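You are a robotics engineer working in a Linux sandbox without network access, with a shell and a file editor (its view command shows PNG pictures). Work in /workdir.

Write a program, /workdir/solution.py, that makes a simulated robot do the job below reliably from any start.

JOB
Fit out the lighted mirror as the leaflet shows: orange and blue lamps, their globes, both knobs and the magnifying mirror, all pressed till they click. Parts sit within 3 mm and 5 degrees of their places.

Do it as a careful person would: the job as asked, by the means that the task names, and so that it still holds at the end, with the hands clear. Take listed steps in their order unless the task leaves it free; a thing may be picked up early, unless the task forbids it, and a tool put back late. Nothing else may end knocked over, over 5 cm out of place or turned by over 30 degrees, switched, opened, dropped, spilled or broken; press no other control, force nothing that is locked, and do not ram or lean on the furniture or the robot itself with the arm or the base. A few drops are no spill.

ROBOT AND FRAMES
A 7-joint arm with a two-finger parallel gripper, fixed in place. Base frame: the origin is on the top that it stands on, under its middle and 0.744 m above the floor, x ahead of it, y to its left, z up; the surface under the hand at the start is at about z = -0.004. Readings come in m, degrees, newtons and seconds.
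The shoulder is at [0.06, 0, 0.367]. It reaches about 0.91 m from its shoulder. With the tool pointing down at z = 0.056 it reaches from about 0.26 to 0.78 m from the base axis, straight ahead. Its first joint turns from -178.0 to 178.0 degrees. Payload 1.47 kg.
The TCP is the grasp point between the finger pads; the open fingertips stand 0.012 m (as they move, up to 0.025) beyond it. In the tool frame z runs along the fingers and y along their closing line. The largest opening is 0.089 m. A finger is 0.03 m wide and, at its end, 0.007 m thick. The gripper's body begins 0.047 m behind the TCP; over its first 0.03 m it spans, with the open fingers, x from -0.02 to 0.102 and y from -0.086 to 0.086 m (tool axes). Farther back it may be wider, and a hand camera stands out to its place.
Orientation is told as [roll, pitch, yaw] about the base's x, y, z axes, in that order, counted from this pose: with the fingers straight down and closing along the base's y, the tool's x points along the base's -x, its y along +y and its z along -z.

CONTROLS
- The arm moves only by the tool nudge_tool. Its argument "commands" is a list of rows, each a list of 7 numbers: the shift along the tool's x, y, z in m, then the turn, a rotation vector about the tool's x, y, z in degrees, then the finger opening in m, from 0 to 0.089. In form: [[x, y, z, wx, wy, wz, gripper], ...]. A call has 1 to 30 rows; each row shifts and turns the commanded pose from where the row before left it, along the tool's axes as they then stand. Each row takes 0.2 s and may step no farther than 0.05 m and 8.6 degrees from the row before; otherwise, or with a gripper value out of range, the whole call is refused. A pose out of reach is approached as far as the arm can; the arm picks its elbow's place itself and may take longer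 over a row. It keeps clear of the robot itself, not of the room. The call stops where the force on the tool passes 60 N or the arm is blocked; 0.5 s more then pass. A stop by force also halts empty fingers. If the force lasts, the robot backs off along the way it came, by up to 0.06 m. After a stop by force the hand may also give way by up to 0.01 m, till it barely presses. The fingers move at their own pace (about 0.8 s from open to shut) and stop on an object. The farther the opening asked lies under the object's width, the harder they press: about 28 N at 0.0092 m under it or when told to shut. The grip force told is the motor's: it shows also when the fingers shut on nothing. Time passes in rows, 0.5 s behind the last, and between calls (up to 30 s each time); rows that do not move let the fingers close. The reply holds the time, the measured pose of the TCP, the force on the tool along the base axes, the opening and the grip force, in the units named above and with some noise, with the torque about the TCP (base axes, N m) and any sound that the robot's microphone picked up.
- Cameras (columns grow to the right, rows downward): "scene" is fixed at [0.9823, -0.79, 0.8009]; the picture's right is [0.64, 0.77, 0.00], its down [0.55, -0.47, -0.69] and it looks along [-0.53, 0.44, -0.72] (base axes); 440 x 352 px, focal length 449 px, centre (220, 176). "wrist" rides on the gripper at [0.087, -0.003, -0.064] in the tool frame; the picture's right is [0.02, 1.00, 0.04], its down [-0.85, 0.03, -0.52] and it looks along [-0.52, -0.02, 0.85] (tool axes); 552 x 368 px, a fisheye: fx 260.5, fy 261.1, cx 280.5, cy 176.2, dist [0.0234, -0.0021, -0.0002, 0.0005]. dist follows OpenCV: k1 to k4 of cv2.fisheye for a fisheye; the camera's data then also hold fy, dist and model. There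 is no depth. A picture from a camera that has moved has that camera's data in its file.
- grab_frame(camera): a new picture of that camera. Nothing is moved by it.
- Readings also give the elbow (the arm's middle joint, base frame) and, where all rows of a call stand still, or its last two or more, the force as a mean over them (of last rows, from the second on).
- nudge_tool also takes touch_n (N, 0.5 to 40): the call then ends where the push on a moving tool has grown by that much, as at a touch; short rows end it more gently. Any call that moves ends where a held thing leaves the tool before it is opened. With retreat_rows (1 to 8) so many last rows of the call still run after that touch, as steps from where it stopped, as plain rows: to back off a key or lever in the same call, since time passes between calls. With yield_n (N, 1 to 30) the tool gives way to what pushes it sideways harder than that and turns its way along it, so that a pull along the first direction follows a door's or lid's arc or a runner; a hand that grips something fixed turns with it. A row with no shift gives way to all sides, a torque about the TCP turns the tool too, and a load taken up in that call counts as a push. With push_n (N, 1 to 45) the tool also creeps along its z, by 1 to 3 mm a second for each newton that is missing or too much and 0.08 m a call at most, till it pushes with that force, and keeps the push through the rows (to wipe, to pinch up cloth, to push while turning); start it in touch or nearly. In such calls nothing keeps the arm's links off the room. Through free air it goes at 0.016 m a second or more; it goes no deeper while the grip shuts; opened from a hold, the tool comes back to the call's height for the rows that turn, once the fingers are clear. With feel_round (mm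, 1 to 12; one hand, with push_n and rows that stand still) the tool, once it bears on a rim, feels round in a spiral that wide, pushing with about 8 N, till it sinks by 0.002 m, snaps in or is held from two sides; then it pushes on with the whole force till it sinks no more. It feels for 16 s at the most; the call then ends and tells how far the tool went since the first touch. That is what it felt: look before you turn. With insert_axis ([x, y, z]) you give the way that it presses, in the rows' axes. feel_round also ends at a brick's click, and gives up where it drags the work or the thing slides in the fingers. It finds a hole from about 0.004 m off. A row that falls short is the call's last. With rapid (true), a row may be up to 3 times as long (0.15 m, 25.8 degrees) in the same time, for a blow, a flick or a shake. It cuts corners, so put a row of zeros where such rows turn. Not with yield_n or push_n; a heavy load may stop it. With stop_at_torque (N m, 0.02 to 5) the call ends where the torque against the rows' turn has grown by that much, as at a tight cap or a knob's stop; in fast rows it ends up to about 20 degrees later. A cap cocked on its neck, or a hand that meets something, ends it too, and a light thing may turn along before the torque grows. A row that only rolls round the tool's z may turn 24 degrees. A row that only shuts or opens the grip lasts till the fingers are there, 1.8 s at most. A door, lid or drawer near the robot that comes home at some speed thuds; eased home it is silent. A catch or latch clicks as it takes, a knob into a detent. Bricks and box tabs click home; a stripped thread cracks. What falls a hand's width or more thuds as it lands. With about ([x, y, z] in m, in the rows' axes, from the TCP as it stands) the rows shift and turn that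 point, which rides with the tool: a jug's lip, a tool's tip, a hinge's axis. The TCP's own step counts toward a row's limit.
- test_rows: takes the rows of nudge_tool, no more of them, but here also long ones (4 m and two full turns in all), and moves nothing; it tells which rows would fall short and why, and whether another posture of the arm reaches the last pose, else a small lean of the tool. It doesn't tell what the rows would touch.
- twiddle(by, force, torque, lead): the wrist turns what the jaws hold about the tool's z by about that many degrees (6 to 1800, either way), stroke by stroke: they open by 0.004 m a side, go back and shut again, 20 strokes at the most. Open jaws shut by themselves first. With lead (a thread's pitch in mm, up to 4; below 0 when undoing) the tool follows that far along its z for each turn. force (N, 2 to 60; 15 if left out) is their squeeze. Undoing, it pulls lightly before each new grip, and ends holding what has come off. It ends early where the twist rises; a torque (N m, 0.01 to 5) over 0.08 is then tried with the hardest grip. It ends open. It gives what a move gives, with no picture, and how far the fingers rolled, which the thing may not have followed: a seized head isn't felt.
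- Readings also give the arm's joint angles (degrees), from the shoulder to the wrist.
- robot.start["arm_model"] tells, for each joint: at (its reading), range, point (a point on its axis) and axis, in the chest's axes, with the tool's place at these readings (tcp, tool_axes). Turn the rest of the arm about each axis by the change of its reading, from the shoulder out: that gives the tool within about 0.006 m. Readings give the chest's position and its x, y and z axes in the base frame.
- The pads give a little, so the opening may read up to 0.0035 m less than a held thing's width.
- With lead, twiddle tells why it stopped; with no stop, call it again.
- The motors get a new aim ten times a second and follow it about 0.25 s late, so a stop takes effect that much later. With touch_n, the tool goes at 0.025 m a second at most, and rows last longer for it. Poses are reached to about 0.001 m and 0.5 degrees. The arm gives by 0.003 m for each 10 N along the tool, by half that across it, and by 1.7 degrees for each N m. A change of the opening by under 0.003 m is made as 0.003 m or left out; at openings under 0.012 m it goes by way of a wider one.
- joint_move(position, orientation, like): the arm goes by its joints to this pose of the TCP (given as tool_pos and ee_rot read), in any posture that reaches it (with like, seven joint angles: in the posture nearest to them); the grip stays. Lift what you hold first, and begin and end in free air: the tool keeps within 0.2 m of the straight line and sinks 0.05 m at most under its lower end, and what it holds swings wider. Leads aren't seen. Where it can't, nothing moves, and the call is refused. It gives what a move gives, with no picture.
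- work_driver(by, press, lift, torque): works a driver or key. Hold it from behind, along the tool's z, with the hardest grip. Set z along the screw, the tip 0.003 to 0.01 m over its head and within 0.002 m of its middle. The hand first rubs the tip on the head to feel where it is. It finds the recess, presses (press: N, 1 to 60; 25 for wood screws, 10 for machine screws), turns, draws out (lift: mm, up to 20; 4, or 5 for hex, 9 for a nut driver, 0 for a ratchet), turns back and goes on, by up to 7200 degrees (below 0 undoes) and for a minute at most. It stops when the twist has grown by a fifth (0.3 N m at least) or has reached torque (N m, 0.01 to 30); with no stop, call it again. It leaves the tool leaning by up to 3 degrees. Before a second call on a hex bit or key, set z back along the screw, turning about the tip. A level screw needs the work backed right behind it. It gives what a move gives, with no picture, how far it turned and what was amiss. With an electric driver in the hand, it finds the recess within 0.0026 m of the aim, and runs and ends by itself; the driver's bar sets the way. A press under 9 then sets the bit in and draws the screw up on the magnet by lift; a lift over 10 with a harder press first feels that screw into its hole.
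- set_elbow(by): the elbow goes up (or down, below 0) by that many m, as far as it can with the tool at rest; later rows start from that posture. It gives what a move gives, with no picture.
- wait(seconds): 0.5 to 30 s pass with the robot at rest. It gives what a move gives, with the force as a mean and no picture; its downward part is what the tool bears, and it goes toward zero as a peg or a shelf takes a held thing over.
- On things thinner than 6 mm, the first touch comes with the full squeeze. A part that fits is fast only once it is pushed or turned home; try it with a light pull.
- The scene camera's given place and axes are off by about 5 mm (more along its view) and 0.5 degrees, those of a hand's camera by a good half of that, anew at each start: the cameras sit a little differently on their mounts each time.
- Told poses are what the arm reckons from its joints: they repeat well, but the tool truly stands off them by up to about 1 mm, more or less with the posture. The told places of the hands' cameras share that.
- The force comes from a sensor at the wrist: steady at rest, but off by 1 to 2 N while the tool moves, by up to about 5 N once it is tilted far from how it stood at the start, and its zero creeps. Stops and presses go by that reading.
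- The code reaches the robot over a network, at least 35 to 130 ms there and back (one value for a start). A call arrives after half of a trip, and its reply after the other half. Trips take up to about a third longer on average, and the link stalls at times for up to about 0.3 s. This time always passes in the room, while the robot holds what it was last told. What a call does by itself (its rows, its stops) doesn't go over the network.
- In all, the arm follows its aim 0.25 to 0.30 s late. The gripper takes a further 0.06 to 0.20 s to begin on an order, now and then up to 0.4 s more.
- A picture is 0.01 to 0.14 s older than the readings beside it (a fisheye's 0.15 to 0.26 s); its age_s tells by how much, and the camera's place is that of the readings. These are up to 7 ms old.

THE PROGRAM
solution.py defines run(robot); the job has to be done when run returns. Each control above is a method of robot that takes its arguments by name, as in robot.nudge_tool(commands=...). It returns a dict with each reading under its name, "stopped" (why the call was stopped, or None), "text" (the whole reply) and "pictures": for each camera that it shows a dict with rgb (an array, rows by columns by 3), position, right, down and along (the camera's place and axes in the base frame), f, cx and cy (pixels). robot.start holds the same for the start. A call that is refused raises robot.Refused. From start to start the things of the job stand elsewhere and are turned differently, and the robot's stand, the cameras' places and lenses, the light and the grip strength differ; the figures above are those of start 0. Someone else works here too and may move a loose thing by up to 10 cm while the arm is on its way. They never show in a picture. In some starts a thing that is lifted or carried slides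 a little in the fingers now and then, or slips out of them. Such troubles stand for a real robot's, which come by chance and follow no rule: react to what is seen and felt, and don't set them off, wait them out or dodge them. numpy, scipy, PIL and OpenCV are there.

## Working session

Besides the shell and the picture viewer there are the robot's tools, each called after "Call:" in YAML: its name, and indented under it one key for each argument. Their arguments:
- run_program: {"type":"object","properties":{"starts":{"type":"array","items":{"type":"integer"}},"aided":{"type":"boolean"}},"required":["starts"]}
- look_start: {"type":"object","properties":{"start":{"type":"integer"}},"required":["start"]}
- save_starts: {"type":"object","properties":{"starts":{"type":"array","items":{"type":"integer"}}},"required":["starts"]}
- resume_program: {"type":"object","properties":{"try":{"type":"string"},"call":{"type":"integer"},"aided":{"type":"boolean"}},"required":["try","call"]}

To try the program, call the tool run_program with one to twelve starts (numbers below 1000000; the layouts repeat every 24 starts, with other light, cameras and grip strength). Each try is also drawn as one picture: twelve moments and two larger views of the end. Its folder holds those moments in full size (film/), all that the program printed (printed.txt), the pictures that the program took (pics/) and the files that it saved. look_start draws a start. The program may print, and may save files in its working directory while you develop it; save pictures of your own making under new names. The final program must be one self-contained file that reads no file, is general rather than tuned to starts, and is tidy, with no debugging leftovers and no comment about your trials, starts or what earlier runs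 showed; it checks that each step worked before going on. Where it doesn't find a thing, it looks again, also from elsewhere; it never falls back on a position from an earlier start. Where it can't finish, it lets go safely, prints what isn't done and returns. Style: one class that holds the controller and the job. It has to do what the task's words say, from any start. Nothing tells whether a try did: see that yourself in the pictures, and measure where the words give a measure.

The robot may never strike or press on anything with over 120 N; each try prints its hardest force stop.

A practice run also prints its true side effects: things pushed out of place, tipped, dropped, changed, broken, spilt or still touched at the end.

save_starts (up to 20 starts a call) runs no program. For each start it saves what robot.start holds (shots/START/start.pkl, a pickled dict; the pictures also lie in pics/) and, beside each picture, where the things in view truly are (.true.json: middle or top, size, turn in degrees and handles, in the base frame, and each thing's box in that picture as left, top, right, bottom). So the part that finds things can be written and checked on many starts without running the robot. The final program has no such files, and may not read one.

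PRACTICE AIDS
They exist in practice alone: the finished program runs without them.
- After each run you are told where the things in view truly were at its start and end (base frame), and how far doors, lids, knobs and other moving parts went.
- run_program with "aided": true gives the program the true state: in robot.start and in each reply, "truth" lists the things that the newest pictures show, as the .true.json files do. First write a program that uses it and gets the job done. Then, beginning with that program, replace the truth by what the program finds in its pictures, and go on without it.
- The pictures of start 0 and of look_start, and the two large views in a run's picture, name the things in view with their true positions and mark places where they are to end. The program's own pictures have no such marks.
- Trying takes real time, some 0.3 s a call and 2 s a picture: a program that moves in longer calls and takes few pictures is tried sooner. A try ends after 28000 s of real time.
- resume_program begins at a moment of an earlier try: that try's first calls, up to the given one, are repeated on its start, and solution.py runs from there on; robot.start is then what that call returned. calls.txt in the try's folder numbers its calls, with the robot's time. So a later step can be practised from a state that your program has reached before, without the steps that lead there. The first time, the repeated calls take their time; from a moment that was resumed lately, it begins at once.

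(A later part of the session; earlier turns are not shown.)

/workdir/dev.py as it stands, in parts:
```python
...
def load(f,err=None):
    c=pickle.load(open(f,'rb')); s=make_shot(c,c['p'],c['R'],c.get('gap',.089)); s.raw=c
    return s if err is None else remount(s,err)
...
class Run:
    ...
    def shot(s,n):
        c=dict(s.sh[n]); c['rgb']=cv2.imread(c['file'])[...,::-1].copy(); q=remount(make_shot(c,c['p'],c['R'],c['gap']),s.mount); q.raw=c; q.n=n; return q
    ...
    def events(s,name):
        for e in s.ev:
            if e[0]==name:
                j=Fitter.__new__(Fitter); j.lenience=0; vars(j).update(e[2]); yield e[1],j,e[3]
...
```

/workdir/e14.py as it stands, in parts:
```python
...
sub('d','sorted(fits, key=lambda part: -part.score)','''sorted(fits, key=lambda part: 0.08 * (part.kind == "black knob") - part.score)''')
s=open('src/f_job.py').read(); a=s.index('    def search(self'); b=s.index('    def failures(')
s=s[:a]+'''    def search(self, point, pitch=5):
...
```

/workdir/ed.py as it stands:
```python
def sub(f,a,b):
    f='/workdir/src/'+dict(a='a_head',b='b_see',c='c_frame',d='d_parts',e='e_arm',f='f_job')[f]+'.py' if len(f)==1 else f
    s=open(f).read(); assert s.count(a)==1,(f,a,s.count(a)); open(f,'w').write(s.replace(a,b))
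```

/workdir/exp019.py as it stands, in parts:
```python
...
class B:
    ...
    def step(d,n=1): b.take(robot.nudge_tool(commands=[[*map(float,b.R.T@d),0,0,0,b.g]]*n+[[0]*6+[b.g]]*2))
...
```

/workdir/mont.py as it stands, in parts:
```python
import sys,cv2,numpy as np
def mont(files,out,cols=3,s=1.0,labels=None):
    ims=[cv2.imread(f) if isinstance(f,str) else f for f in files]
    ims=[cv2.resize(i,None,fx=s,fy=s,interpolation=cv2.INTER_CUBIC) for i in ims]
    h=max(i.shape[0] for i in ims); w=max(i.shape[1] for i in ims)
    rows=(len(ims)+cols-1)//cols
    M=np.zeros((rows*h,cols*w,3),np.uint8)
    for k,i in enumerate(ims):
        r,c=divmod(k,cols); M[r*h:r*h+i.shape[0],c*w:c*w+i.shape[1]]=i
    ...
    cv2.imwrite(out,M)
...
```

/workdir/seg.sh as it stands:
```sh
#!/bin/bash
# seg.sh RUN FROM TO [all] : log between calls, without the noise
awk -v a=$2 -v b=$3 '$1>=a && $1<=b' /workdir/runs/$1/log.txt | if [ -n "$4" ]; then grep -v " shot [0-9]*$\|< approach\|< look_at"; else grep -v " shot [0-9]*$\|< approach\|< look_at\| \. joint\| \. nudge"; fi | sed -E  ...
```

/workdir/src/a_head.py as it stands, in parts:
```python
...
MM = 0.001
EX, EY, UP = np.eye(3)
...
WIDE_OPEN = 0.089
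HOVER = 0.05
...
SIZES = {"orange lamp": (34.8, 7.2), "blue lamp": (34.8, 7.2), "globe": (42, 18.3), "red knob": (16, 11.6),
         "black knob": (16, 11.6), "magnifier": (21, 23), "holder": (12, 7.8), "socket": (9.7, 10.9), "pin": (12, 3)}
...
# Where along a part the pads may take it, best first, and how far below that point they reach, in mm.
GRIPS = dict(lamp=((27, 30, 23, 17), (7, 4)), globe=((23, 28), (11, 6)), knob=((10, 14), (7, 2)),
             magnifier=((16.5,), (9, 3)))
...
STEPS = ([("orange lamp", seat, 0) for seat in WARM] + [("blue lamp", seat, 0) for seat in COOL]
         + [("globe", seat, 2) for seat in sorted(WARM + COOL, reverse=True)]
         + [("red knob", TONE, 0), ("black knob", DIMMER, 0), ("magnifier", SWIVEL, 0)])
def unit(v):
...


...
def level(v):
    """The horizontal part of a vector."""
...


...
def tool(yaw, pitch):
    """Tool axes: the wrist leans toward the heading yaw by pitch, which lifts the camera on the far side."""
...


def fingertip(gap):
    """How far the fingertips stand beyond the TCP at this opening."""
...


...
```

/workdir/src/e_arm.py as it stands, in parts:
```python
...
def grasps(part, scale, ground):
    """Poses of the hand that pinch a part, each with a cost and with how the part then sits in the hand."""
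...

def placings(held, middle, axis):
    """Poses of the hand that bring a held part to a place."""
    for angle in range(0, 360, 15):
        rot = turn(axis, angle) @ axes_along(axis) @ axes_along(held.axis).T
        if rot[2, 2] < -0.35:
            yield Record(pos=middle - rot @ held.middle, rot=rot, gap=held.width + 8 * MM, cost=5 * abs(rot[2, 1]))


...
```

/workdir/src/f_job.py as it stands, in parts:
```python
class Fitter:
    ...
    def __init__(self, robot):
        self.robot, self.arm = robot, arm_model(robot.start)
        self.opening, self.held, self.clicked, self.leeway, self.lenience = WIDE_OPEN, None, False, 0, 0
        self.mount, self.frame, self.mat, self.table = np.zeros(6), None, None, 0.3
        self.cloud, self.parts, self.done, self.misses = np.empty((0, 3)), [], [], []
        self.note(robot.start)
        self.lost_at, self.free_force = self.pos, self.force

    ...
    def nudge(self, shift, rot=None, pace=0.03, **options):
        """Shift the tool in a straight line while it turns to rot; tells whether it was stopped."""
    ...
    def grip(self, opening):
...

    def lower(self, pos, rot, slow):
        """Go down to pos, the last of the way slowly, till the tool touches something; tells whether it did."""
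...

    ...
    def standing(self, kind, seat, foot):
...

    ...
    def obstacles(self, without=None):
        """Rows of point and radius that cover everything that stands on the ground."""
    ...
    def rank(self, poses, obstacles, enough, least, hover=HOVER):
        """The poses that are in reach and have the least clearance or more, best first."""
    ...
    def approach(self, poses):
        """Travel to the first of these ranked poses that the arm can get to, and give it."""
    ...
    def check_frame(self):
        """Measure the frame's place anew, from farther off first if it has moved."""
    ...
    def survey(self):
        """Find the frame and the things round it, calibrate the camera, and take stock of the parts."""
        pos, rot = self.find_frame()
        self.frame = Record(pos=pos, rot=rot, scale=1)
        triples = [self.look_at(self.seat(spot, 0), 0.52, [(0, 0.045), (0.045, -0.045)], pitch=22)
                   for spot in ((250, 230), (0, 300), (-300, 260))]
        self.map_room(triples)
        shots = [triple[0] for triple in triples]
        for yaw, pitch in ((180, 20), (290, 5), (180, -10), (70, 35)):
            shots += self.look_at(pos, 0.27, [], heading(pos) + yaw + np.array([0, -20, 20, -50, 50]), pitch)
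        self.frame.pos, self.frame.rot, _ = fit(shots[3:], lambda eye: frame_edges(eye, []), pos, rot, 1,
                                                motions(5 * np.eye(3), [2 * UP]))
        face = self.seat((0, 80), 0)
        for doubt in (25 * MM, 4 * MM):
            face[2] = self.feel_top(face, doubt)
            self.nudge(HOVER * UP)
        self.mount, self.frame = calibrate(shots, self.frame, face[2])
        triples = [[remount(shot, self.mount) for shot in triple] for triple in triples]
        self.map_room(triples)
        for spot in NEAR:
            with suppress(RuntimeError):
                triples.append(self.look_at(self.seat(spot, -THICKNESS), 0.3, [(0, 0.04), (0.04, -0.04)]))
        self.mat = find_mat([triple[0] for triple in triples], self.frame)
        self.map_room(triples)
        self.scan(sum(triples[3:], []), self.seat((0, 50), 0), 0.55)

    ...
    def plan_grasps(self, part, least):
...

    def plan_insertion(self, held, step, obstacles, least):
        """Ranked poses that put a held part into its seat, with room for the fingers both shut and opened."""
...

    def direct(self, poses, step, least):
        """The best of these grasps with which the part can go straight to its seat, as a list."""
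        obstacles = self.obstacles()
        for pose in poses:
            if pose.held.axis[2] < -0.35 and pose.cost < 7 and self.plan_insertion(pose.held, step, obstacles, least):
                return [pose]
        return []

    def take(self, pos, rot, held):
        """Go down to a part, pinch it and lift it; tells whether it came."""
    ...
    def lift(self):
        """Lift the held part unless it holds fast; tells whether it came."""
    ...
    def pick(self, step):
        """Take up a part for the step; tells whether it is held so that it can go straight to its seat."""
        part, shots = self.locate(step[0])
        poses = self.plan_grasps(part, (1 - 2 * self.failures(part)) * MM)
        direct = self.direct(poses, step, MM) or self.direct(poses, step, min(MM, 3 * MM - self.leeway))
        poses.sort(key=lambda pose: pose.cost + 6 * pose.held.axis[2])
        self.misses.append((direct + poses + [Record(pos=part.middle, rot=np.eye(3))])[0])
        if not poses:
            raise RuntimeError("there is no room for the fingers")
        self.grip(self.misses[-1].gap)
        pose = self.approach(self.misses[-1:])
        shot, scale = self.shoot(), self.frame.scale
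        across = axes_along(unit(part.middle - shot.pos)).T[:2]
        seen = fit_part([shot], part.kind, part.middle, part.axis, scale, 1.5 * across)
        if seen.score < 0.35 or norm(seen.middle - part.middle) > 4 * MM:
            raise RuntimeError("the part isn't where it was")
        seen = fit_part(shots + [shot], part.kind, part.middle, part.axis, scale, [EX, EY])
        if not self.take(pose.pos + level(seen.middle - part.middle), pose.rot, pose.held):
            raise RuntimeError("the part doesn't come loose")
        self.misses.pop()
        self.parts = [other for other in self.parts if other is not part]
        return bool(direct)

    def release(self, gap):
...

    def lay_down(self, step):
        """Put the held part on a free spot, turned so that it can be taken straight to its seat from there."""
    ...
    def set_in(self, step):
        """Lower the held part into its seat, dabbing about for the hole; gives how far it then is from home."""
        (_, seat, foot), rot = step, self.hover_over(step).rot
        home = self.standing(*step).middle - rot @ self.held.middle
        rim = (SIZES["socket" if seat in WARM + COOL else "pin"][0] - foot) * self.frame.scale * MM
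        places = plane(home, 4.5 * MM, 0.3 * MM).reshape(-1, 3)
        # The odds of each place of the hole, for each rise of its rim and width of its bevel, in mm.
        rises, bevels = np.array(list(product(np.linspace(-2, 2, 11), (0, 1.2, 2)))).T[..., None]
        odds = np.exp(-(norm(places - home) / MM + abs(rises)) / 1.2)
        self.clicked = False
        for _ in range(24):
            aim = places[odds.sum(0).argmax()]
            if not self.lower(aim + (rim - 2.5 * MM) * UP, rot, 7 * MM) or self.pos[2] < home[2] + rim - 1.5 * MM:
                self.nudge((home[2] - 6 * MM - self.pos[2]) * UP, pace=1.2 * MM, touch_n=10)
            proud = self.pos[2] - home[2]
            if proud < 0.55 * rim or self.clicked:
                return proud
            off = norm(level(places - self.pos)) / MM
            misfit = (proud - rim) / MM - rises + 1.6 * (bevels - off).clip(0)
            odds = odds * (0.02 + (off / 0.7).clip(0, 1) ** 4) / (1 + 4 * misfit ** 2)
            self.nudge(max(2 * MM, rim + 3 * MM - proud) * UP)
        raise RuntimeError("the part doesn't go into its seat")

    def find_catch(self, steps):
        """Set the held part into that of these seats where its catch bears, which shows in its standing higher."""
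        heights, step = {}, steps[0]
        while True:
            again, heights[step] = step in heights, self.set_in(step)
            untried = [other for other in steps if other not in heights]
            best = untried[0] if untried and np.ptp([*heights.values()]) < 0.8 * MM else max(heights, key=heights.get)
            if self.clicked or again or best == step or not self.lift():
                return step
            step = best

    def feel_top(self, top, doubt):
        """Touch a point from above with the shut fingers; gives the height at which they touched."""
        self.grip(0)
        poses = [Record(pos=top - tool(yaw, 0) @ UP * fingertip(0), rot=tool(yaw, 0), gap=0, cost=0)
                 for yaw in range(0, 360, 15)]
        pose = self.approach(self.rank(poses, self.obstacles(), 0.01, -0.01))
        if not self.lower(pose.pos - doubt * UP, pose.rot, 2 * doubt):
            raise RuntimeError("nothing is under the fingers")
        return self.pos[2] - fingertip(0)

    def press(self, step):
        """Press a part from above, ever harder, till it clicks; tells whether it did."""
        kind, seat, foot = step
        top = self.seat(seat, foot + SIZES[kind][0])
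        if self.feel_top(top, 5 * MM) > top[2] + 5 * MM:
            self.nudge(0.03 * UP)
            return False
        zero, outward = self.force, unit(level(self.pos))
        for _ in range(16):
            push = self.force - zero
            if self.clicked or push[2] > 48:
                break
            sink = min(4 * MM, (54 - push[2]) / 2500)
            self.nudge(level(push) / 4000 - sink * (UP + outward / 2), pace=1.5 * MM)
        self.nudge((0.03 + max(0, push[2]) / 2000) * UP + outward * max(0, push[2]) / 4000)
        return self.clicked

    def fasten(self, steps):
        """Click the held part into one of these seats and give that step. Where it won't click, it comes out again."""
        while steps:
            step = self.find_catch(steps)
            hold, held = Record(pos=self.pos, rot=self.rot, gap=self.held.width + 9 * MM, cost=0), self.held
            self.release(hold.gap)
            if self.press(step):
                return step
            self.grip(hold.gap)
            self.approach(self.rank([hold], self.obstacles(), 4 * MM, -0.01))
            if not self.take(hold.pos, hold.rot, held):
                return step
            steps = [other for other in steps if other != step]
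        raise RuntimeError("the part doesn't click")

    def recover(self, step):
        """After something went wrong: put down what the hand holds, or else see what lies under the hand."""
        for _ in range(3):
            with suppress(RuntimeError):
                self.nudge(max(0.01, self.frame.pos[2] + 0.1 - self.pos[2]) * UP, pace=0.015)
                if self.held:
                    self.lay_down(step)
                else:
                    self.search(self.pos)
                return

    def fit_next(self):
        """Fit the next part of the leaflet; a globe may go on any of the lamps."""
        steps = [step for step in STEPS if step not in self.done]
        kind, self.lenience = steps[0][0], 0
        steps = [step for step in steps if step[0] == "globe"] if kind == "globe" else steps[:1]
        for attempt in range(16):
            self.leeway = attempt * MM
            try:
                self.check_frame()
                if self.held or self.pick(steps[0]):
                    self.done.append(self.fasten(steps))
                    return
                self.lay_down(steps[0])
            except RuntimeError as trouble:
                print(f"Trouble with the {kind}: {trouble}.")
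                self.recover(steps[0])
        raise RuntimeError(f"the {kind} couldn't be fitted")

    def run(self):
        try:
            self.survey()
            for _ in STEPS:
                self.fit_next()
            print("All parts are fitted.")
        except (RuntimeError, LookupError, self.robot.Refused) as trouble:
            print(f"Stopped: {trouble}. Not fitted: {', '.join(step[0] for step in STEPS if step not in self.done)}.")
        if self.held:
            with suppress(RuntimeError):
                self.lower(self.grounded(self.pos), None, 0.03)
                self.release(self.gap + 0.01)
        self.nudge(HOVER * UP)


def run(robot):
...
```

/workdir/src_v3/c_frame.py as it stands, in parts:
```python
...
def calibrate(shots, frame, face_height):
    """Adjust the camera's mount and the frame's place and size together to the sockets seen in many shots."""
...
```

```bash
cd /workdir && ./seg.sh 035_start47 690 1330 | grep -E "set_in|press|feel_top" | grep -v "> feel_top" | awk '{printf "%s | ", $0} /< set_in|< press|! set_in/{print ""}' | sed -E 's/> set_in \[globe, //; s/\| [0-9]+ < set_in//' | cut -c1-130 | head -70
```

```text
692 < set_in -0.0001294 | 
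694 [106, -43.1], 2]  -2.937e-05 | 
702 [35.5, 91.5], 2]  -2.937e-05 | 
710 [-35.5, 91.5], 2] | 801 ! set_in the part doesn't go into its seat | 
831 [106, 91.5], 2]  -2.923e-05 | 
842 [106, 24.2], 2]  0.0002708 | 
850 [106, -43.1], 2]  -0.0001292 | 
858 [35.5, 91.5], 2]  7.077e-05 | 
869 [-35.5, 91.5], 2]  0.001571 | 
877 > press [globe, [-35.5, 91.5], 2] | 881 < feel_top 0.0732 | 889 < press True | 
912 [106, 91.5], 2]  -2.831e-05 | 
928 [106, 24.2], 2]  0.0001717 | 
936 [106, -43.1], 2]  -0.0001283 | 
944 [35.5, 91.5], 2]  0.001372 | 
952 > press [globe, [35.5, 91.5], 2] | 956 < feel_top 0.0731 | 963 < press True | 
985 [106, 91.5], 2]  -0.0001279 | 
996 [106, 24.2], 2]  -0.0002279 | 
1004 [106, -43.1], 2]  0.001072 | 
1012 > press [globe, [106, -43.1], 2] | 1016 < feel_top 0.0733 | 1023 < press True | 
1046 [106, 91.5], 2]  0.001471 | 
1057 [106, 24.2], 2]  -0.0005292 | 
1065 [106, 91.5], 2]  0.0007708 | 
1073 > press [globe, [106, 91.5], 2] | 1078 < feel_top 0.0732 | 1084 < press True | 
1107 [106, 24.2], 2]  -0.0002298 | 
1124 [-106, 91.5], 2]  0.00107 | 
1134 > press [globe, [-106, 91.5], 2] | 1139 < feel_top 0.0734 | 1147 < press True | 
1170 [106, 24.2], 2]  0.0001702 | 
1184 [-106, 24.2], 2]  0.00147 | 
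1192 > press [globe, [-106, 24.2], 2] | 1196 < feel_top 0.0733 | 1205 < press True | 
1227 [106, 24.2], 2]  0.001044 | 
1238 [-106, -43.1], 2]  -0.0002564 | 
1246 [106, 24.2], 2]  0.001244 | 
1254 > press [globe, [106, 24.2], 2] | 1258 < feel_top 0.0731 | 1265 < press True | 
1320 [-106, -43.1], 2] | 
```

```bash
cd /workdir && cat t50.py; ls runs/035_start47/pics | sed -n 1,5p
```

```text
"""t50.py RUN:x,y,z:fromcall ... : crops of a place in the scans that cover it"""
import dev
from dev import *
rows=[]
for arg in sys.argv[1:]:
    name,c,n0=arg.split(':'); c=np.array([*map(float,c.split(','))]); r=Run(name); ims=[]
    for n,j,a in r.events('scan'):
        if n>int(n0) and norm(level(a[1]-c*MM))<a[2] and len(ims)<8:
            S=[r.shot(i) for i in a[0]]; B=best_shots(S,c*MM,4); d=norm(level(j.cloud-c*MM)); hi=j.cloud[:,2]>j.table+.065
            print(name,n,len(B),'cloud',round(d.min()*1e3),round(d[hi].min()*1e3))
            if B: ims+=crops(r,a[0],c,2,.05,180)
    rows.append(np.hstack((ims+[np.zeros((180,180,3),'u1')]*8)[:8]))
cv2.imwrite('v/a.png',np.vstack(rows))
000_scene.json
000_scene.png
000_wrist.json
000_wrist.png
007_wrist.json
```

```bash
cd /workdir && cat dev.py | head -60; cat hook.py | head -70
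```

```text
import glob,pickle,time,sys
for _f in sorted(glob.glob('/workdir/src/*.py')): exec(compile(open(_f).read(),_f,'exec'))
from mont import mont
np.set_printoptions(precision=2,suppress=True,linewidth=190)
ST=(0,1,3,5,8,9,12,13,15,18,22,23)
def load(f,err=None):
    c=pickle.load(open(f,'rb')); s=make_shot(c,c['p'],c['R'],c.get('gap',.089)); s.raw=c
    return s if err is None else remount(s,err)
def truth(st): return pickle.load(open(f'runs/008_start{st}/start.pkl','rb'))['truth']
def draw(sh,ef,pos,rot,scale,half=.03,n=240,mid=None,marks=True):
    E=ef((sh.pos-pos)@rot/(scale*MM)); P=pos+E[:,:3]*scale*MM@rot.T
    C=(P.max(0)+P.min(0))/2 if mid is None else mid
    z=unit(C-sh.pos); x=unit(np.cross(sh.axes[:,1],z)); y=np.cross(z,x); g=np.linspace(-half,half,n); A,B=np.meshgrid(g,g)
    im=cv2.remap(sh.raw['rgb'][...,::-1].copy(),project(sh,C+A[...,None]*x+B[...,None]*y).astype('f4'),None,cv2.INTER_CUBIC)
    D=P-sh.pos; D=D*(norm(C-sh.pos)/(D@z))[:,None]
    if marks:
        for a,b in zip(D@x,D@y): cv2.circle(im,(int(round((a/half+1)*(n-1)/2)),int(round((b/half+1)*(n-1)/2))),1,(0,255,0),-1)
    return im
class Run:
    def __init__(s,name):
        s.dir=glob.glob(f'/workdir/runs/{name}*')[0] if '_' not in name else f'/workdir/runs/{name}'
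        SH,s.ev=pickle.load(open(s.dir+'/log.pkl','rb')); fs=sorted(glob.glob(s.dir+'/pics/*_wrist.png'),key=lambda f:int(f.split('/')[-1].split('_')[0]))[1:]
        s.sh={c['n']:dict(c,file=f) for c,f in zip(SH,fs)}; s.mount=s.ev[-1][2]['mount'] if s.ev else np.zeros(6)
    def shot(s,n):
        c=dict(s.sh[n]); c['rgb']=cv2.imread(c['file'])[...,::-1].copy(); q=remount(make_shot(c,c['p'],c['R'],c['gap']),s.mount); q.raw=c; q.n=n; return q
    def after(s,n): return s.shot(min(k for k in s.sh if k>n))
    def events(s,name):
        for e in s.ev:
            if e[0]==name:
                j=Fitter.__new__(Fitter); j.lenience=0; vars(j).update(e[2]); yield e[1],j,e[3]
COL={'orange lamp':(0,128,255),'blue lamp':(255,0,0),'black knob':(0,0,0),'globe':(0,255,0),'red knob':(0,0,255),'magnifier':(255,0,255)}
def mapview(r,j,step=.002,upto=135):
    S=[r.shot(k) for k in list(r.sh)[::2] if k<upto]; F=j.frame
    g=level(F.pos)+(plane(0,.58,step)[:,int(.33/step):int(1.0/step)]@F.rot.T).transpose(1,0,2)[::-1]
    im=(mosaic(S,g)*.85).astype('u1')[...,::-1].copy(); px=lambda p:tuple((((p-g[0,0])@F.rot)[:2]*[1,-1]/step).astype(int).tolist())
    for p in j.cloud: cv2.circle(im,px(p),1+int(p[2]>.06),cv2.applyColorMap(np.uint8([[np.clip(p[2]/.3*255,0,255)]]),cv2.COLORMAP_JET)[0,0].tolist(),-1)
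    if j.mat: cv2.polylines(im,[np.array([px(j.mat.pos+j.mat.rot@[MAT[a],MAT[b],0]*MM*F.scale) for a,b in ((0,2),(0,3),(1,3),(1,2))])],True,(0,255,255))
    for p in j.parts: cv2.circle(im,px(p.middle),int(.02/step),COL[p.kind]); cv2.line(im,px(p.middle+p.axis*.02),px(p.middle+p.axis*.035),COL[p.kind])
    return im
def crops(r,shots,c,k=4,half=.032,n=130):
    c=np.array(c)*MM; S=best_shots([r.shot(i) for i in shots],c,k); ims=[draw(s,edges_of('globe'),c,np.eye(3),1,half,n,c,False) for s in S]
    return ims+[np.zeros((n,n,3),'u1')]*(k-len(ims))


# ======== development logging (not part of the final program)
import pickle as _pk, time as _time, traceback as _tb, copy as _copy
np.set_printoptions(precision=1,suppress=True,linewidth=200)
_LOG=open('log.txt','w'); _T0=_time.time(); _SH=[]; _EV=[]; _N=[0]; _D=[0]
def LOG(*a): print('%4d %4d'%(_N[0],_time.time()-_T0),' '*_D[0],*a,file=_LOG,flush=True)
def _fmt(x):
    if isinstance(x,Record):
        if hasattr(x,'kind'): return '%s@%s ax%s s%.2f l%.2f'%(x.kind,(x.middle*1e3).round(1),(x.axis*100).round().astype(int),getattr(x,'score',0),getattr(x,'like',0))
        if hasattr(x,'rgb'): return 'shot%d'%x.n
        if hasattr(x,'cost'): return 'pose%s yaw%d pitch%d roll%d gap%d cost%.1f room%.1f'%((x.pos*1e3).round(1),heading(x.rot[:,1])-90,np.degrees(np.arcsin(x.rot[2,0])),np.degrees(np.arcsin(x.rot[2,1])),x.gap*1e3,x.cost,x.room*1e3)
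        return 'rec'
    if isinstance(x,np.ndarray): return str(x*1e3) if x.shape==(3,) else 'arr'
    if isinstance(x,(list,tuple)): return '['+', '.join(map(_fmt,x[:3 if len(x)<4 else 1]))+('..%d]'%len(x) if len(x)>3 else ']')
    return '%.4g'%x if isinstance(x,float) else str(x)[:60]
class _Spy:
    def __init__(s,r): s.r=r; s.start=r.start; s.Refused=r.Refused
    def __getattr__(s,n):
        def f(**k):
            try: o=getattr(s.r,n)(**k)
            except s.Refused as e: LOG('REFUSED',n,str(e)[:200],np.array(k.get('like',0))); raise
            _N[0]+=1
            if n=='grab_frame': s.last=o
            elif n!='wait' or o.get('heard'):
                extra=[l[:160] for l in o['text'].split('\n') if not l.startswith(('clock','tool_pos','ee_rot','ft_force','torque','finger_','joint angles','elbow','joints allow','chest','mean')) and 'as much as was asked' not in l]
                dq=np.array(o['joint angles'])-k.get('like',o['joint angles'])
                LOG('.',n[:5],np.array(o['tool_pos'])*1e3,'F',np.array(o['ft_force']),'g%.1f'%(o['finger_gap']*1e3),np.array(o['joint angles']).astype(int) if n=='joint_move' else '','DQ%d'%abs(dq).max() if abs(dq).max()>15 else '','STOP' if o['stopped'] else '',*extra)
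            return o
        return f
def _wrap(name):
    f=getattr(Fitter,name)
    def g(self,*a,**k):
        LOG('>',name,*map(_fmt,a)); _D[0]+=1
        if name in ('pick','fit_next','fasten','set_in','lay_down','scan','press'):
            _EV.append((name,_N[0],_copy.deepcopy({n:v for n,v in vars(self).items() if n!='robot'}),[[getattr(s,"n",s) for s in x] if isinstance(x,list) else x for x in a]))
        try: r=f(self,*a,**k)
        except Exception as e: _D[0]-=1; LOG('!',name,e); raise
        _D[0]-=1
        if name=='scan':
            for p in r: LOG('  ',_fmt(p))
        elif name=='look_in_hand' and hasattr(self,'seen'): LOG('< inhand',self.held.kind,(self.seen[0]-self.held.middle)*1e3,np.degrees(np.cross(self.held.axis,self.seen[1])),'%.2f'%self.seen[2])
        elif name=='survey': LOG('< frame',self.frame.pos*1e3,'%.1f %.3f'%(heading(self.frame.rot[:,0]),self.frame.scale),self.mount*1e3)
        elif r is not None: LOG('<',name,_fmt(r))
        return r
    setattr(Fitter,name,g)
for _n in 'survey look_at approach scan locate pick take lay_down hover_over set_in find_catch fasten feel_top press recover fit_next check_frame map_room'.split():
    if hasattr(Fitter,_n): _wrap(_n)
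_shoot=Fitter.shoot
def _sh(self):
    s=_shoot(self); s.n=_N[0]; o=self.robot.last
    c={k:v for k,v in o['pictures']['wrist'].items() if k!='rgb'}; c.update(p=self.pos,R=self.rot,gap=round(self.gap,3),n=s.n,truth=o.get('truth')); _SH.append(c); LOG('shot',s.n); return s
Fitter.shoot=_sh
_fit=fit
def fit(shots,ef,pos,rot,scale,spread,*a,**k):
    r=_fit(shots,ef,pos,rot,scale,spread,*a,**k); st=_tb.extract_stack(limit=3)
    if st[1].name=='fit_frame' or st[0].name=='pick': LOG('fit',st[1].name,(r[0]-pos)*1e3,'%.1fdeg'%np.degrees(Rotation.from_matrix(r[1]@rot.T).magnitude()),'s%.2f'%r[2])
    return r
def run(robot):
    try: Fitter(_Spy(robot)).run()
    except Exception: print(_tb.format_exc()[-900:])
    finally: _pk.dump((_SH,_EV),open('log.pkl','wb')); print('calls',_N[0],'secs',int(_time.time()-_T0))
```

```bash
cd /workdir && cat > t60.py <<'EOF'
"""contact length of the pads on each lamp/knob that went to a seat, with the number of dabs"""
from dev import *
import re,collections
rows=[]
for d in sorted(glob.glob('runs/02[4-9]_*')+glob.glob('runs/03*')):
    try: SH,EV=pickle.load(open(d+'/log.pkl','rb'))
    except Exception: continue
    L=open(d+'/log.txt').read().split('\n')
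    for e in EV:
        if e[0]=='fasten' and e[2].get('held') is not None:
            h=e[2]['held']; n=e[1]
            s=np.linspace(-.5,.5,101)*SIZES[h.kind][0]*MM
            if 'lamp' in h.kind: s=s[(s>-7.7*MM)&(s<14.4*MM)]
            P=h.middle+s[:,None]*h.axis
            ins=(abs(P[:,0])<15*MM)&(P[:,2]<fingertip(h.width))
            depth=np.minimum(15*MM-abs(P[:,0]),fingertip(h.width)-P[:,2]).max()
            end=next((l for l in L if re.match(r' *\d+ +\d+ +[<!] set_in',l) and int(l.split()[0])>n),None)
            hov=next((l for l in L if re.match(r' *\d+ +\d+ +[<!] hover_over',l) and int(l.split()[0])>=n),None)
            if end and hov: rows.append((h.kind.split()[-1],round(ins.sum()*SIZES[h.kind][0]/100,1),round(depth/MM,1),round(h.axis[2],2),int(end.split()[0])-int(hov.split()[0]),' '.join(end.split()[2:])[:40],d[5:],n))
print(len(rows))
for k in('lamp','knob'):
    R=sorted(r for r in rows if r[0]==k); print(k,len(R),np.percentile([r[1] for r in R],[5,10,25,50]))
    for r in R[:12]: print(r)
print([r for r in rows if r[4]>25])
EOF
python3 t60.py
```

```text
626
lamp 291 [ 4.2  5.9  9.  10.1]
('lamp', np.float64(2.8), np.float64(1.0), np.float64(-0.42), 3, '< set_in 0.002456', '032_start9', 562)
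('lamp', np.float64(2.8), np.float64(1.1), np.float64(-0.42), 3, '< set_in 0.001677', '029_start2', 434)
('lamp', np.float64(2.8), np.float64(1.2), np.float64(-0.42), 3, '< set_in 0.002434', '035_start29', 592)
('lamp', np.float64(3.5), np.float64(0.9), np.float64(-0.42), 0, '! set_in the part has left the fingers', '031_start10', 350)
('lamp', np.float64(3.5), np.float64(1.3), np.float64(-0.77), 3, '< set_in 0.003409', '033_start20', 225)
('lamp', np.float64(3.5), np.float64(1.6), np.float64(-0.67), 21, '< set_in 0.003239', '033_start1', 454)
('lamp', np.float64(3.8), np.float64(1.1), np.float64(-0.42), 6, '< set_in 0.001209', '029_start6', 600)
('lamp', np.float64(3.8), np.float64(1.3), np.float64(-0.77), 3, '< set_in 0.003403', '033_start15', 613)
('lamp', np.float64(3.8), np.float64(1.4), np.float64(-0.42), 3, '< set_in 0.002402', '035_start29', 282)
('lamp', np.float64(3.8), np.float64(1.5), np.float64(-0.42), 19, '< set_in 0.0004149', '031_start8', 620)
('lamp', np.float64(3.8), np.float64(1.6), np.float64(-0.42), 3, '< set_in 0.001154', '035_start24', 558)
('lamp', np.float64(4.2), np.float64(1.4), np.float64(-0.67), 12, '< set_in 0.001379', '035_start47', 523)
knob 58 [ 9.38  9.74 11.9  13.1 ]
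('knob', np.float64(9.0), np.float64(8.6), np.float64(-0.97), 11, '< set_in 0.0001415', '031_start8', 1524)
('knob', np.float64(9.1), np.float64(8.7), np.float64(-0.97), 7, '< set_in 0.001826', '029_start2', 1251)
('knob', np.float64(9.3), np.float64(8.8), np.float64(-0.97), 3, '< set_in 0.001272', '033_start12', 1692)
('knob', np.float64(9.4), np.float64(9.0), np.float64(-0.97), 7, '< set_in 0.001234', '032_start23', 1372)
('knob', np.float64(9.4), np.float64(9.1), np.float64(-0.97), 3, '< set_in 0.001534', '029_start6', 1151)
('knob', np.float64(9.6), np.float64(9.3), np.float64(-0.97), 3, '< set_in 0.001227', '033_start13', 1394)
('knob', np.float64(9.8), np.float64(9.4), np.float64(-0.97), 3, '< set_in 0.001597', '032_start19', 1247)
('knob', np.float64(9.9), np.float64(9.6), np.float64(-0.97), 3, '< set_in 0.0008029', '033_start15', 1158)
('knob', np.float64(10.1), np.float64(9.7), np.float64(-0.97), 3, '< set_in 0.001565', '028_start18', 1480)
('knob', np.float64(10.2), np.float64(9.3), np.float64(-0.91), 7, '< set_in 0.0001007', '032_start21', 1257)
('knob', np.float64(10.2), np.float64(9.8), np.float64(-0.97), 3, '< set_in 0.00188', '032_start9', 1265)
('knob', np.float64(10.4), np.float64(9.9), np.float64(-0.97), 11, '< set_in 0.001349', '033_start17', 1301)
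[('lamp', np.float64(18.8), np.float64(5.4), np.float64(-0.42), 75, "! set_in the part doesn't go into its se", '028_start13', 315), ('lamp', np.float64(13.2), np.float64(4.7), np.float64(-0.42), 86, "! set_in the part doesn't go into its se", '028_start13', 573), ('lamp', np.float64(14.3), np.float64(5.0), np.float64(-0.42), 86, "! set_in the part doesn't go into its se", '028_start13', 696), ('lamp', np.float64(14.3), np.float64(5.0), np.float64(-0.42), 90, "! set_in the part doesn't go into its se", '028_start13', 822), ('lamp', np.float64(13.9), np.float64(5.1), np.float64(-0.42), 82, "! set_in the part doesn't go into its se", '028_start13', 950), ('lamp', np.float64(12.2), np.float64(3.4), np.float64(-0.42), 73, '< set_in 0.003959', '028_start13', 1115), ('lamp', np.float64(11.1), np.float64(4.2), np.float64(-0.42), 72, "! set_in the part doesn't go into its se", '028_start13', 1233), ('lamp', np.float64(14.6), np.float64(4.9), np.float64(-0.42), 80, "! set_in the part doesn't go into its se", '028_start13', 1341), ('lamp', np.float64(15.0), np.float64(5.2), np.float64(-0.42), 72, "! set_in the part doesn't go into its se", '028_start13', 1458), ('lamp', np.float64(14.3), np.float64(4.8), np.float64(-0.42), 73, "! set_in the part doesn't go into its se", '028_start13', 1568), ('lamp', np.float64(12.9), np.float64(4.5), np.float64(-0.42), 29, '< set_in 0.00217', '028_start18', 628), ('lamp', np.float64(14.3), np.float64(5.0), np.float64(-0.42), 83, "! set_in the part doesn't go into its se", '028_start3', 223), ('lamp', np.float64(17.7), np.float64(5.2), np.float64(-0.42), 74, "! set_in the part doesn't go into its se", '028_start3', 386), ('lamp', np.float64(12.5), np.float64(4.5), np.float64(-0.42), 77, "! set_in the part doesn't go into its se", '028_start3', 704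), ('lamp', np.float64(12.5), np.float64(4.7), np.float64(-0.42), 72, "! set_in the part doesn't go into its se", '028_start3', 867), ('lamp', np.float64(14.3), np.float64(5.0), np.float64(-0.42), 52, '< set_in 0.003924', '028_start3', 975), ('lamp', np.float64(13.2), np.float64(4.7), np.float64(-0.42), 74, "! set_in the part doesn't go into its se", '028_start9', 225), ('globe', np.float64(26.5), np.float64(10.9), np.float64(-0.69), 48, "! set_in the part doesn't go into its se", '029_start2', 825), ('globe', np.float64(29.8), np.float64(14.3), np.float64(-0.65), 27, '< set_in 0.0003267', '029_start2', 1093), ('lamp', np.float64(9.0), np.float64(5.1), np.float64(-0.77), 28, '< set_in 0.0008989', '032_start21', 231), ('lamp', np.float64(7.7), np.float64(2.6), np.float64(-0.67), 72, "! set_in the part doesn't go into its se", '032_start3', 480), ('lamp', np.float64(11.5), np.float64(4.8), np.float64(-0.42), 48, '< set_in 0.002329', '033_start22', 228), ('lamp', np.float64(11.8), np.float64(4.9), np.float64(-0.42), 48, "! set_in the part doesn't go into its se", '035_start36', 403), ('lamp', np.float64(9.7), np.float64(4.0), np.float64(-0.42), 48, "! set_in the part doesn't go into its se", '035_start36', 488), ('lamp', np.float64(9.0), np.float64(3.8), np.float64(-0.42), 48, "! set_in the part doesn't go into its se", '035_start36', 573), ('lamp', np.float64(10.4), np.float64(4.4), np.float64(-0.42), 48, "! set_in the part doesn't go into its se", '035_start36', 658), ('lamp', np.float64(10.8), np.float64(4.4), np.float64(-0.42), 48, "! set_in the part doesn't go into its se", '035_start36', 743), ('lamp', np.float64(11.5), np.float64(4.8), np.float64(-0.42), 48, "! set_in the part doesn't go into its se", '035_start36', 828), ('lamp', np.float64(9.4), np.float64(3.9), np.float64(-0.42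), 48, "! set_in the part doesn't go into its se", '035_start36', 913), ('lamp', np.float64(10.4), np.float64(4.4), np.float64(-0.42), 48, "! set_in the part doesn't go into its se", '035_start36', 998), ('lamp', np.float64(10.1), np.float64(4.2), np.float64(-0.42), 48, "! set_in the part doesn't go into its se", '035_start36', 1083), ('lamp', np.float64(9.0), np.float64(3.7), np.float64(-0.42), 48, "! set_in the part doesn't go into its se", '035_start36', 1168), ('lamp', np.float64(10.1), np.float64(4.1), np.float64(-0.42), 48, "! set_in the part doesn't go into its se", '035_start36', 1253), ('lamp', np.float64(9.7), np.float64(4.0), np.float64(-0.42), 48, "! set_in the part doesn't go into its se", '035_start36', 1338), ('lamp', np.float64(9.4), np.float64(3.9), np.float64(-0.42), 48, "! set_in the part doesn't go into its se", '035_start36', 1423), ('lamp', np.float64(11.8), np.float64(4.9), np.float64(-0.42), 48, "! set_in the part doesn't go into its se", '035_start36', 1508), ('lamp', np.float64(10.8), np.float64(4.5), np.float64(-0.42), 63, '< set_in 0.003192', '035_start46', 246)]
```

```bash
cd /workdir && cat ed.py && cat > t61.py <<'EOF'
"""how proud parts stand when the fingers touch them before the press"""
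from dev import *
import re,collections
out=collections.defaultdict(list)
for d in sorted(glob.glob('runs/03[2-9]*')):
    try: SH,EV=pickle.load(open(d+'/log.pkl','rb'))
    except Exception: continue
    L=[l.split() for l in open(d+'/log.txt') if '< feel_top' in l]
    for e in EV:
        if e[0]=='press':
            k,s,f=e[3][0]; F=e[2]['frame']; z=next((float(l[-1]) for l in L if int(l[0])>e[1]),None)
            if z: out[k].append((z-F.pos[2])/MM-(f+SIZES[k][0])*F.scale)
for k,v in out.items(): print(k,len(v),np.percentile(v,[0,5,50,95,100]))
EOF
python3 t61.py; grep -l "< press False" runs/03*/log.txt
```

```text
def sub(f,a,b):
    f='/workdir/src/'+dict(a='a_head',b='b_see',c='c_frame',d='d_parts',e='e_arm',f='f_job')[f]+'.py' if len(f)==1 else f
    s=open(f).read(); assert s.count(a)==1,(f,a,s.count(a)); open(f,'w').write(s.replace(a,b))
orange lamp 83 [-0.31 -0.    1.28  1.65  1.86]
blue lamp 80 [-0.18  0.08  1.26  1.66  1.76]
globe 159 [-0.4  -0.18  1.16  1.57  1.73]
red knob 19 [0.42 0.55 1.69 2.03 2.05]
black knob 19 [0.46 1.31 1.78 2.09 2.42]
magnifier 19 [0.32 0.46 1.63 1.83 2.25]
```

```bash
cd /workdir && cat src/b_see.py; cat x5.py
```

```text
def make_shot(picture, tool_pos, tool_rot, gap):
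    """A wrist picture with its lens, its pose as told, and a mask of what the hand leaves free."""
    axes = Rotation.from_matrix(np.transpose([picture[k] for k in ("right", "down", "along")])).as_matrix()
    shot = Record(rgb=cv2.GaussianBlur((picture["rgb"].astype("u2") + 8) * 128, (0, 0), 0.7), tool_rot=tool_rot,
                  pos=np.array(picture["position"]), axes=axes, lens=[*picture["dist"][::-1], 1],
                  focal=np.array([picture["f"], picture["fy"]]),
                  centre=np.array([picture["cx"], picture["cy"]]) - 0.5)
    shot.told = shot.pos, shot.axes
    rows, cols = np.indices(shot.rgb.shape[:2])
    free = (np.hypot(cols - shot.centre[0], rows - shot.centre[1]) < 1.04 * shot.focal[0]).astype("u1")
    for middle, half in list(zip(*hand_boxes(gap)))[:9]:
        pixels = project(shot, tool_pos + (middle + half * LATTICE) @ tool_rot.T)
        cv2.fillConvexPoly(free, cv2.convexHull(pixels.round().astype("i4")), 0)
    shot.free = cv2.erode(free, np.ones((13, 13)))
    return shot


def remount(shot, error):
    """Correct a shot's pose by the shift and turn of the camera on its bracket."""
    shot.pos = shot.told[0] + shot.tool_rot @ error[:3]
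    shot.axes = shot.told[1] @ Rotation.from_rotvec(error[3:6]).as_matrix()
    return shot


def project(shot, points):
    d = (points - shot.pos) @ shot.axes
    r = np.hypot(d[..., 0], d[..., 1]) + 1e-12
    angle = np.arctan2(r, d[..., 2])
    return shot.centre + shot.focal * d[..., :2] * (angle * np.polyval(shot.lens, angle ** 2) / r)[..., None]


def sample(shot, points):
    """Colours at a 2-D array of points, and whether each is in free view."""
    pixels = project(shot, points).astype("f4")
    return (cv2.remap(shot.rgb, pixels, None, cv2.INTER_LINEAR, borderMode=cv2.BORDER_REPLICATE).astype("f4") / 128,
            cv2.remap(shot.free, pixels, None, cv2.INTER_NEAREST))


def plane(middle, reach, step):
    """A level square grid of points round a middle."""
    ticks = np.arange(-round(reach / step), round(reach / step) + 1) * step
    return middle + ticks[:, None, None] * EX + ticks[None, :, None] * EY


def first_material(tubes, eye, points):
    """The material that each ray from the eye through a point meets first, all in the shape's own axes."""
    ray = unit(points - eye)
    flat = (ray[:, :2] ** 2).sum(1) + 1e-12
    nearest = -(ray[:, :2] @ eye[:2]) / flat
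    miss = eye[:2] @ eye[:2] - nearest ** 2 * flat
    depth, material = np.full(len(ray), np.inf), np.zeros(len(ray), int)
    for low, high, inner, outer, name in tubes:
        caps = np.sort([(s - eye[2]) / (ray[:, 2] + 1e-12) for s in (low, high)], axis=0)
        bore, chord = (np.sqrt(np.maximum(r * r - miss, 0) / flat) for r in (inner, outer))
        enter = np.maximum(caps[0], nearest - chord)
        enter = np.where(abs(enter - nearest) < bore, nearest + bore, enter)
        hit = enter < np.minimum(np.minimum(caps[1], nearest + chord), depth)
        depth[hit], material[hit] = enter[hit], list(TINTS).index(name)
    return material


def outline(tubes, eye, ball=None):
    """Visible edges of a round shape, in its own axes: rows of point, normal and expected colour step."""
    toward = unit(level(eye) + 1e-6 * EX)
    aside = np.cross(UP, toward)
    points, tangents = [], []
    for s, r in {(s, r) for tube in tubes for s in tube[:2] for r in tube[2:4] if r}:
        angle = np.linspace(0, 2 * np.pi, int(8 + 1.6 * r), endpoint=False)[:, None]
        radial = np.cos(angle) * toward + np.sin(angle) * aside
        points += list(s * UP + r * radial)
        tangents += list(np.cross(UP, radial))
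    for (low, high, _, r, _), side in product(tubes, (1, -1)):
        for s in np.arange(low + 1, high - 0.5, 1.7):
            points.append(s * UP + r * (side * aside + toward * r / max(norm(eye[:2]), 3 * r)))
            tangents.append(UP)
    points = np.array(points)
    normals = unit(np.cross(tangents, eye - points))
    inside, outside = (first_material(tubes, eye, points + step * normals) for step in (-0.3, 0.3))
    tints = np.array(list(TINTS.values()))
    edges = np.c_[points, normals, tints[inside] - tints[outside]][inside != outside]
    if ball is not None:
        view, angle = unit(eye - ball * UP), np.linspace(0, 2 * np.pi, 36, endpoint=False)[:, None]
        radial = np.cos(angle) * np.cross(aside, view) + np.sin(angle) * aside
        rim = ball * UP + radial * BALL_RADIUS / np.sqrt(1 - (BALL_RADIUS / norm(eye - ball * UP)) ** 2)
        seen = (first_material(tubes, eye, rim) == 0) & (radial[:, 2] > -0.7)
        edges = np.r_[edges, np.c_[rim, radial, np.full_like(rim, BALL_TINT)][seen]]
    return edges


def edge_score(shots, edges, pos, rot, scale, pixels, squash=np.arcsinh):
    """Mean contrast across the edges (one set for each shot), for a batch of poses."""
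    total, count = 0, 10
    for shot, rows in zip(shots, edges):
        points = pos[:, None] + rows[:, :3] * scale * MM @ rot.transpose(0, 2, 1)
        step = rows[:, 3:6] @ rot.transpose(0, 2, 1) * (pixels / shot.focal[0] * norm(points - shot.pos))[..., None]
        (inside, free_in), (outside, free_out) = sample(shot, points - step), sample(shot, points + step)
        change = (inside - outside) / (inside + outside)
        contrast = squash(((change * rows[:, 6:]).sum(-1) + 0.2 * norm(change)) / 0.04)
        total = total + (contrast * free_in * free_out).sum(1)
        count = count + (free_in * free_out).sum(1)
    return total / count


def fit(shots, edges_from, pos, rot, scale, spread, pivot=0.0, rounds=15):
    """Move a pose till the outline lies on the pictures' edges; gives position, axes and score.

    Each row of spread is a motion (shift, then turn about the pivot on the thing's axis) to be searched."""
    random = np.random.default_rng(0)
    middle, cover, moved = pos + pivot * rot[:, 2], np.eye(len(spread)), 0
    for i in range(rounds):
        if i % 4 == 0:
            edges = [edges_from((shot.pos - pos) @ rot / (scale * MM)) for shot in shots]
        draws = random.multivariate_normal(np.zeros(len(spread)), cover, 20 * len(spread))
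        moves = draws @ spread
        rots = Rotation.from_rotvec(moves[:, 3:]).as_matrix() @ rot
        scores = edge_score(shots, edges, middle + moves[:, :3] - pivot * rots[:, :, 2], rots, scale,
                            max(1.2, 3 * 0.8 ** i))
        best = draws[np.argsort(0.006 * norm(moved + draws) ** 2 - scores)[:len(draws) // 8]]
        cover, moved = 0.3 * cover + 0.7 * best.T @ best / len(best), moved + best.mean(0)
        move = best.mean(0) @ spread
        middle, rot = middle + move[:3], Rotation.from_rotvec(move[3:]).as_matrix() @ rot
        pos = middle - pivot * rot[:, 2]
    return pos, rot, edge_score(shots, edges, pos[None], rot[None], scale, 1.5, lambda c: np.tanh(c).clip(0) ** 2)[0]


def motions(shifts=(), turns=()):
    """Rows for fit's spread, from shifts in mm and turns in degrees."""
    return np.array([[*np.multiply(s, MM), 0, 0, 0] for s in shifts] + [[0, 0, 0, *np.radians(t)] for t in turns])
_sw=Fitter.swing; _R=np.random.default_rng(); _PLAN={*_R.choice(8,2,False),*(8+_R.choice(8,2,False)),*(16+_R.choice(3,2,False))}
def _swing(self,j):
    n=len(self.done)
    if self.held and n in _PLAN:
        _PLAN.discard(n); _sw(self,self.joints+(j-self.joints)*_R.random()); LOG('INJECT drop',self.pos*1e3); print('drop',n,self.held.kind,_N[0])
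        self.robot.nudge_tool(commands=[[0]*6+[self.gap+.012]]); self.nudge(np.zeros(3))
    return _sw(self,j)
Fitter.swing=_swing
```

```bash
cd /workdir && cp -r src src_v4 && cat > e15.py <<'EOF'
from ed import sub
s=open('src/f_job.py').read()
a=s.index('    def feel_top('); b=s.index('    def recover(')
s=s[:a]+'''    def feel_top(self, top, doubt):
        """Feel for a point from above with the shut fingers; gives how much higher than that they ended."""
        self.grip(0)
        poses = [Record(pos=top + fingertip(0) * UP, rot=tool(yaw, 0), gap=0, cost=0) for yaw in range(0, 360, 15)]
        pose = self.approach(self.rank(poses, self.obstacles(), 0.01, -0.01))
        self.lower(pose.pos - doubt * UP, pose.rot, 2 * doubt)
        return self.pos[2] - pose.pos[2]

    def press(self):
        """Press on what is under the fingers, ever harder, till it clicks; the way makes up for the arm's give."""
        zero, outward = self.force, unit(level(self.pos))
        for _ in range(16):
            push = self.force - zero
            if self.clicked or push[2] > 48:
                break
            sink = min(4 * MM, (54 - push[2]) / 2500)
            self.nudge(level(push) / 4000 - sink * (UP + outward / 2), pace=1.5 * MM)
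        self.nudge(0.03 * UP + max(0, push[2]) / 2000 * (UP + outward / 2))

    def secure(self):
        """Press home the part that was left in a seat, or else take it out again; tells whether it is fast."""
        part = self.standing(*self.entered)
        proud = self.feel_top(part.middle + SIZES[part.kind][0] / 2 * self.frame.scale * MM * UP, 5 * MM)
        if proud < -2 * MM:
            self.entered = None
            raise RuntimeError("the part isn't in its seat")
        if proud < 5 * MM:
            self.press()
        else:
            self.nudge(0.03 * UP)
        if self.clicked:
            return True
        part.middle[2] += proud
        pose = self.approach(self.plan_grasps(part, -MM - self.leeway))
        self.grip(pose.gap)
        return not self.take(pose.pos, pose.rot, pose.held) and proud < MM

    def fasten(self, steps):
        """Click the held part into one of these seats."""
        while steps and self.held:
            self.find_catch(steps)
            self.release(self.held.width + 9 * MM)
            if self.secure():
                return
            steps = [step for step in steps if step != self.entered]
        raise RuntimeError("the part doesn't click")

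'''+s[b:]
a=s.index('    def fit_next('); b=s.index('    def run(self)')
s=s[:a]+'''    def fit_next(self):
        """Fit the next part of the leaflet and give its step; a globe may go on any of the lamps."""
        steps = [step for step in STEPS if step not in self.done]
        kind, self.lenience, self.entered = steps[0][0], 0, None
        steps = [step for step in steps if step[0] == "globe"] if kind == "globe" else steps[:1]
        for attempt in range(16):
            self.leeway = attempt * MM
            try:
                self.check_frame()
                if self.entered and not self.held and self.secure():
                    return self.entered
                if self.held or self.pick(steps[0]):
                    self.fasten(steps)
                    return self.entered
                self.lay_down(steps[0])
            except RuntimeError as trouble:
                print(f"Trouble with the {kind}: {trouble}.")
                self.recover(steps[0])
        raise RuntimeError(f"the {kind} couldn't be fitted")

'''+s[b:]
open('src/f_job.py','w').write(s)
sub('f','''            for _ in STEPS:
                self.fit_next()
''','''            for _ in STEPS:
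                self.done.append(self.fit_next())
''')
sub('f','''            face[2] = self.feel_top(face, doubt)
            self.nudge(HOVER * UP)
''','''            face[2] += self.feel_top(face, doubt)
            if not self.stopped:
                raise RuntimeError("the mirror frame isn't under the fingers")
            self.nudge(HOVER * UP)
''')
sub('f','''        self.clicked = False
        for _ in range(24):''','''        self.entered, self.clicked = step, False
        for _ in range(24):''')
sub('f','''            if self.clicked or again or best == step or not self.lift():
                return step
''','''            if self.clicked or again or best == step or not self.lift():
                return
''')
sub('f','''            if pose.held.axis[2] < -0.35 and pose.cost < 7 and self.plan_insertion(pose.held, step, obstacles, least):
''','''            if pose.cost < 7 and fit_to_set(pose.held) and self.plan_insertion(pose.held, step, obstacles, least):
''')
sub('f','''        return bool(direct)
''','''        return bool(direct) and fit_to_set(self.held)
''')
sub('f','''        self.opening, self.held, self.clicked, self.leeway, self.lenience = WIDE_OPEN, None, False, 0, 0
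''','''        self.opening, self.held, self.entered, self.clicked = WIDE_OPEN, None, None, False
        self.leeway, self.lenience = 0, 0
''')
sub('e','''def placings(held, middle, axis):''','''def fit_to_set(held):
    """Whether a part is held foot outward and, if it is a slim lamp, deep enough between the pads."""
    points = held.middle + np.linspace(-8, 14, 23)[:, None] * MM * held.axis
    depth = np.minimum(15 * MM - abs(points[:, 0]), fingertip(held.width) - points[:, 2]).max()
    return held.axis[2] < -0.35 and (depth > 1.7 * MM or "lamp" not in held.kind)


def placings(held, middle, axis):''')
sub('a','knob=((10, 14), (7, 2))','knob=((10, 14), (7, 4))')
EOF
python3 e15.py && sed -i "s/if name in ('pick','fit_next','fasten','set_in','lay_down','scan','press')/if name in ('pick','fit_next','fasten','set_in','lay_down','scan','secure')/; s/feel_top press recover/feel_top press secure recover/" hook.py && ./mk.sh && cat > t62.py <<'EOF'
from dev import *
v=[]
for d in sorted(glob.glob('runs/03[2-9]*')):
    try: SH,EV=pickle.load(open(d+'/log.pkl','rb'))
    except Exception: continue
    for e in EV:
        h=e[2].get('held')
        if e[0]=='fasten' and 'lamp' in h.kind:
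            P=h.middle+np.linspace(-8,14,23)[:,None]*MM*h.axis
            v.append((np.minimum(15*MM-abs(P[:,0]),fingertip(h.width)-P[:,2]).max()/MM,fit_to_set(h)))
v=np.array(v); print(len(v),v[:,1].mean(),np.percentile(v[:,0],[2,5,10,15,20,30,50]))
p=Record(kind='orange lamp',middle=np.array([.5,0,.0072]),axis=EX)
import collections
out=collections.defaultdict(list)
for g in grasps(p,1,0):
    if g.held.axis[2]<-.35 and abs(g.rot[2,1])<.01 and g.gap>.024:
        h=g.held;P=h.middle+np.linspace(-8,14,23)[:,None]*MM*h.axis
        out[round(np.degrees(np.arcsin(g.rot[2,0])))].append(round(float(np.minimum(15*MM-abs(P[:,0]),fingertip(h.width)-P[:,2]).max()/MM),1))
for k in out: print(k,out[k])
EOF
python3 t62.py
```

```text
179 0.9217877094972067 [1.32 1.49 2.35 2.52 3.4  3.78 4.07]
30 [4.5, 2.8, 4.5, 2.8, 4.5, 2.8, 4.5, 2.8]
42 [4.6, 2.7, 4.6, 2.7, 4.6, 2.7, 4.6, 2.7]
50 [4.7, 2.7, 4.7, 2.7, 4.7, 2.7, 4.7, 2.7]
55 [4.4, 2.8, 4.4, 2.8, 4.4, 2.8, 4.4, 2.8]
-25 [4.7, 2.8, 4.2, 2.8, 4.7, 2.8, 4.7, 2.8]
```

```bash
cd /workdir && cat > t63.py <<'EOF'
from dev import *
import dev
_ls=least_squares
def ls(f,x0,**k):
    r=_ls(f,x0,**k); print(name,(len(r.fun)-22)//2,'%.2f'%np.median(abs(r.fun[:-22])),end=' | '); return r
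dev.least_squares=ls
for d in sorted(glob.glob('runs/03[2-9]*')):
    name=d[5:]
    try: r=Run(name)
    except Exception: continue
    n,j,a=next(r.events('scan')); r.mount=np.zeros(6)
    ft=next((int(l.split()[0]) for l in open(d+'/log.txt') if '> feel_top' in l),0)
    if ft>200: continue
    ks=[k for k in r.sh if k<=ft][-13:]; ks=ks[:9:3]+ks[9:]
    dev.calibrate([r.shot(k) for k in ks],Record(pos=j.frame.pos,rot=j.frame.rot,scale=j.frame.scale),j.frame.pos[2])
EOF
python3 t63.py
```

```text
032_start16 29 0.12 | 032_start19 45 0.13 | 032_start21 43 0.10 | 032_start23 40 0.10 | 032_start3 41 0.09 | 032_start9 48 0.15 | 033_start1 35 0.11 | 033_start12 35 0.11 | 033_start13 41 0.12 | 033_start15 42 0.13 | 033_start16 29 0.08 | 033_start17 35 0.12 | 033_start20 43 0.11 | 033_start22 36 0.10 | 034_start12 44 0.11 | 034_start13 56 0.11 | 034_start15 50 0.13 | 034_start16 46 0.10 | 034_start22 52 0.12 | 034_start23 48 0.10 | 034_start3 49 0.12 | 035_start24 45 0.10 | 035_start29 47 0.10 | 035_start36 51 0.11 | 035_start37 53 0.14 | 035_start40 53 0.21 | 035_start42 53 0.11 | 035_start46 53 0.11 | 035_start47 44 0.09 | 
```

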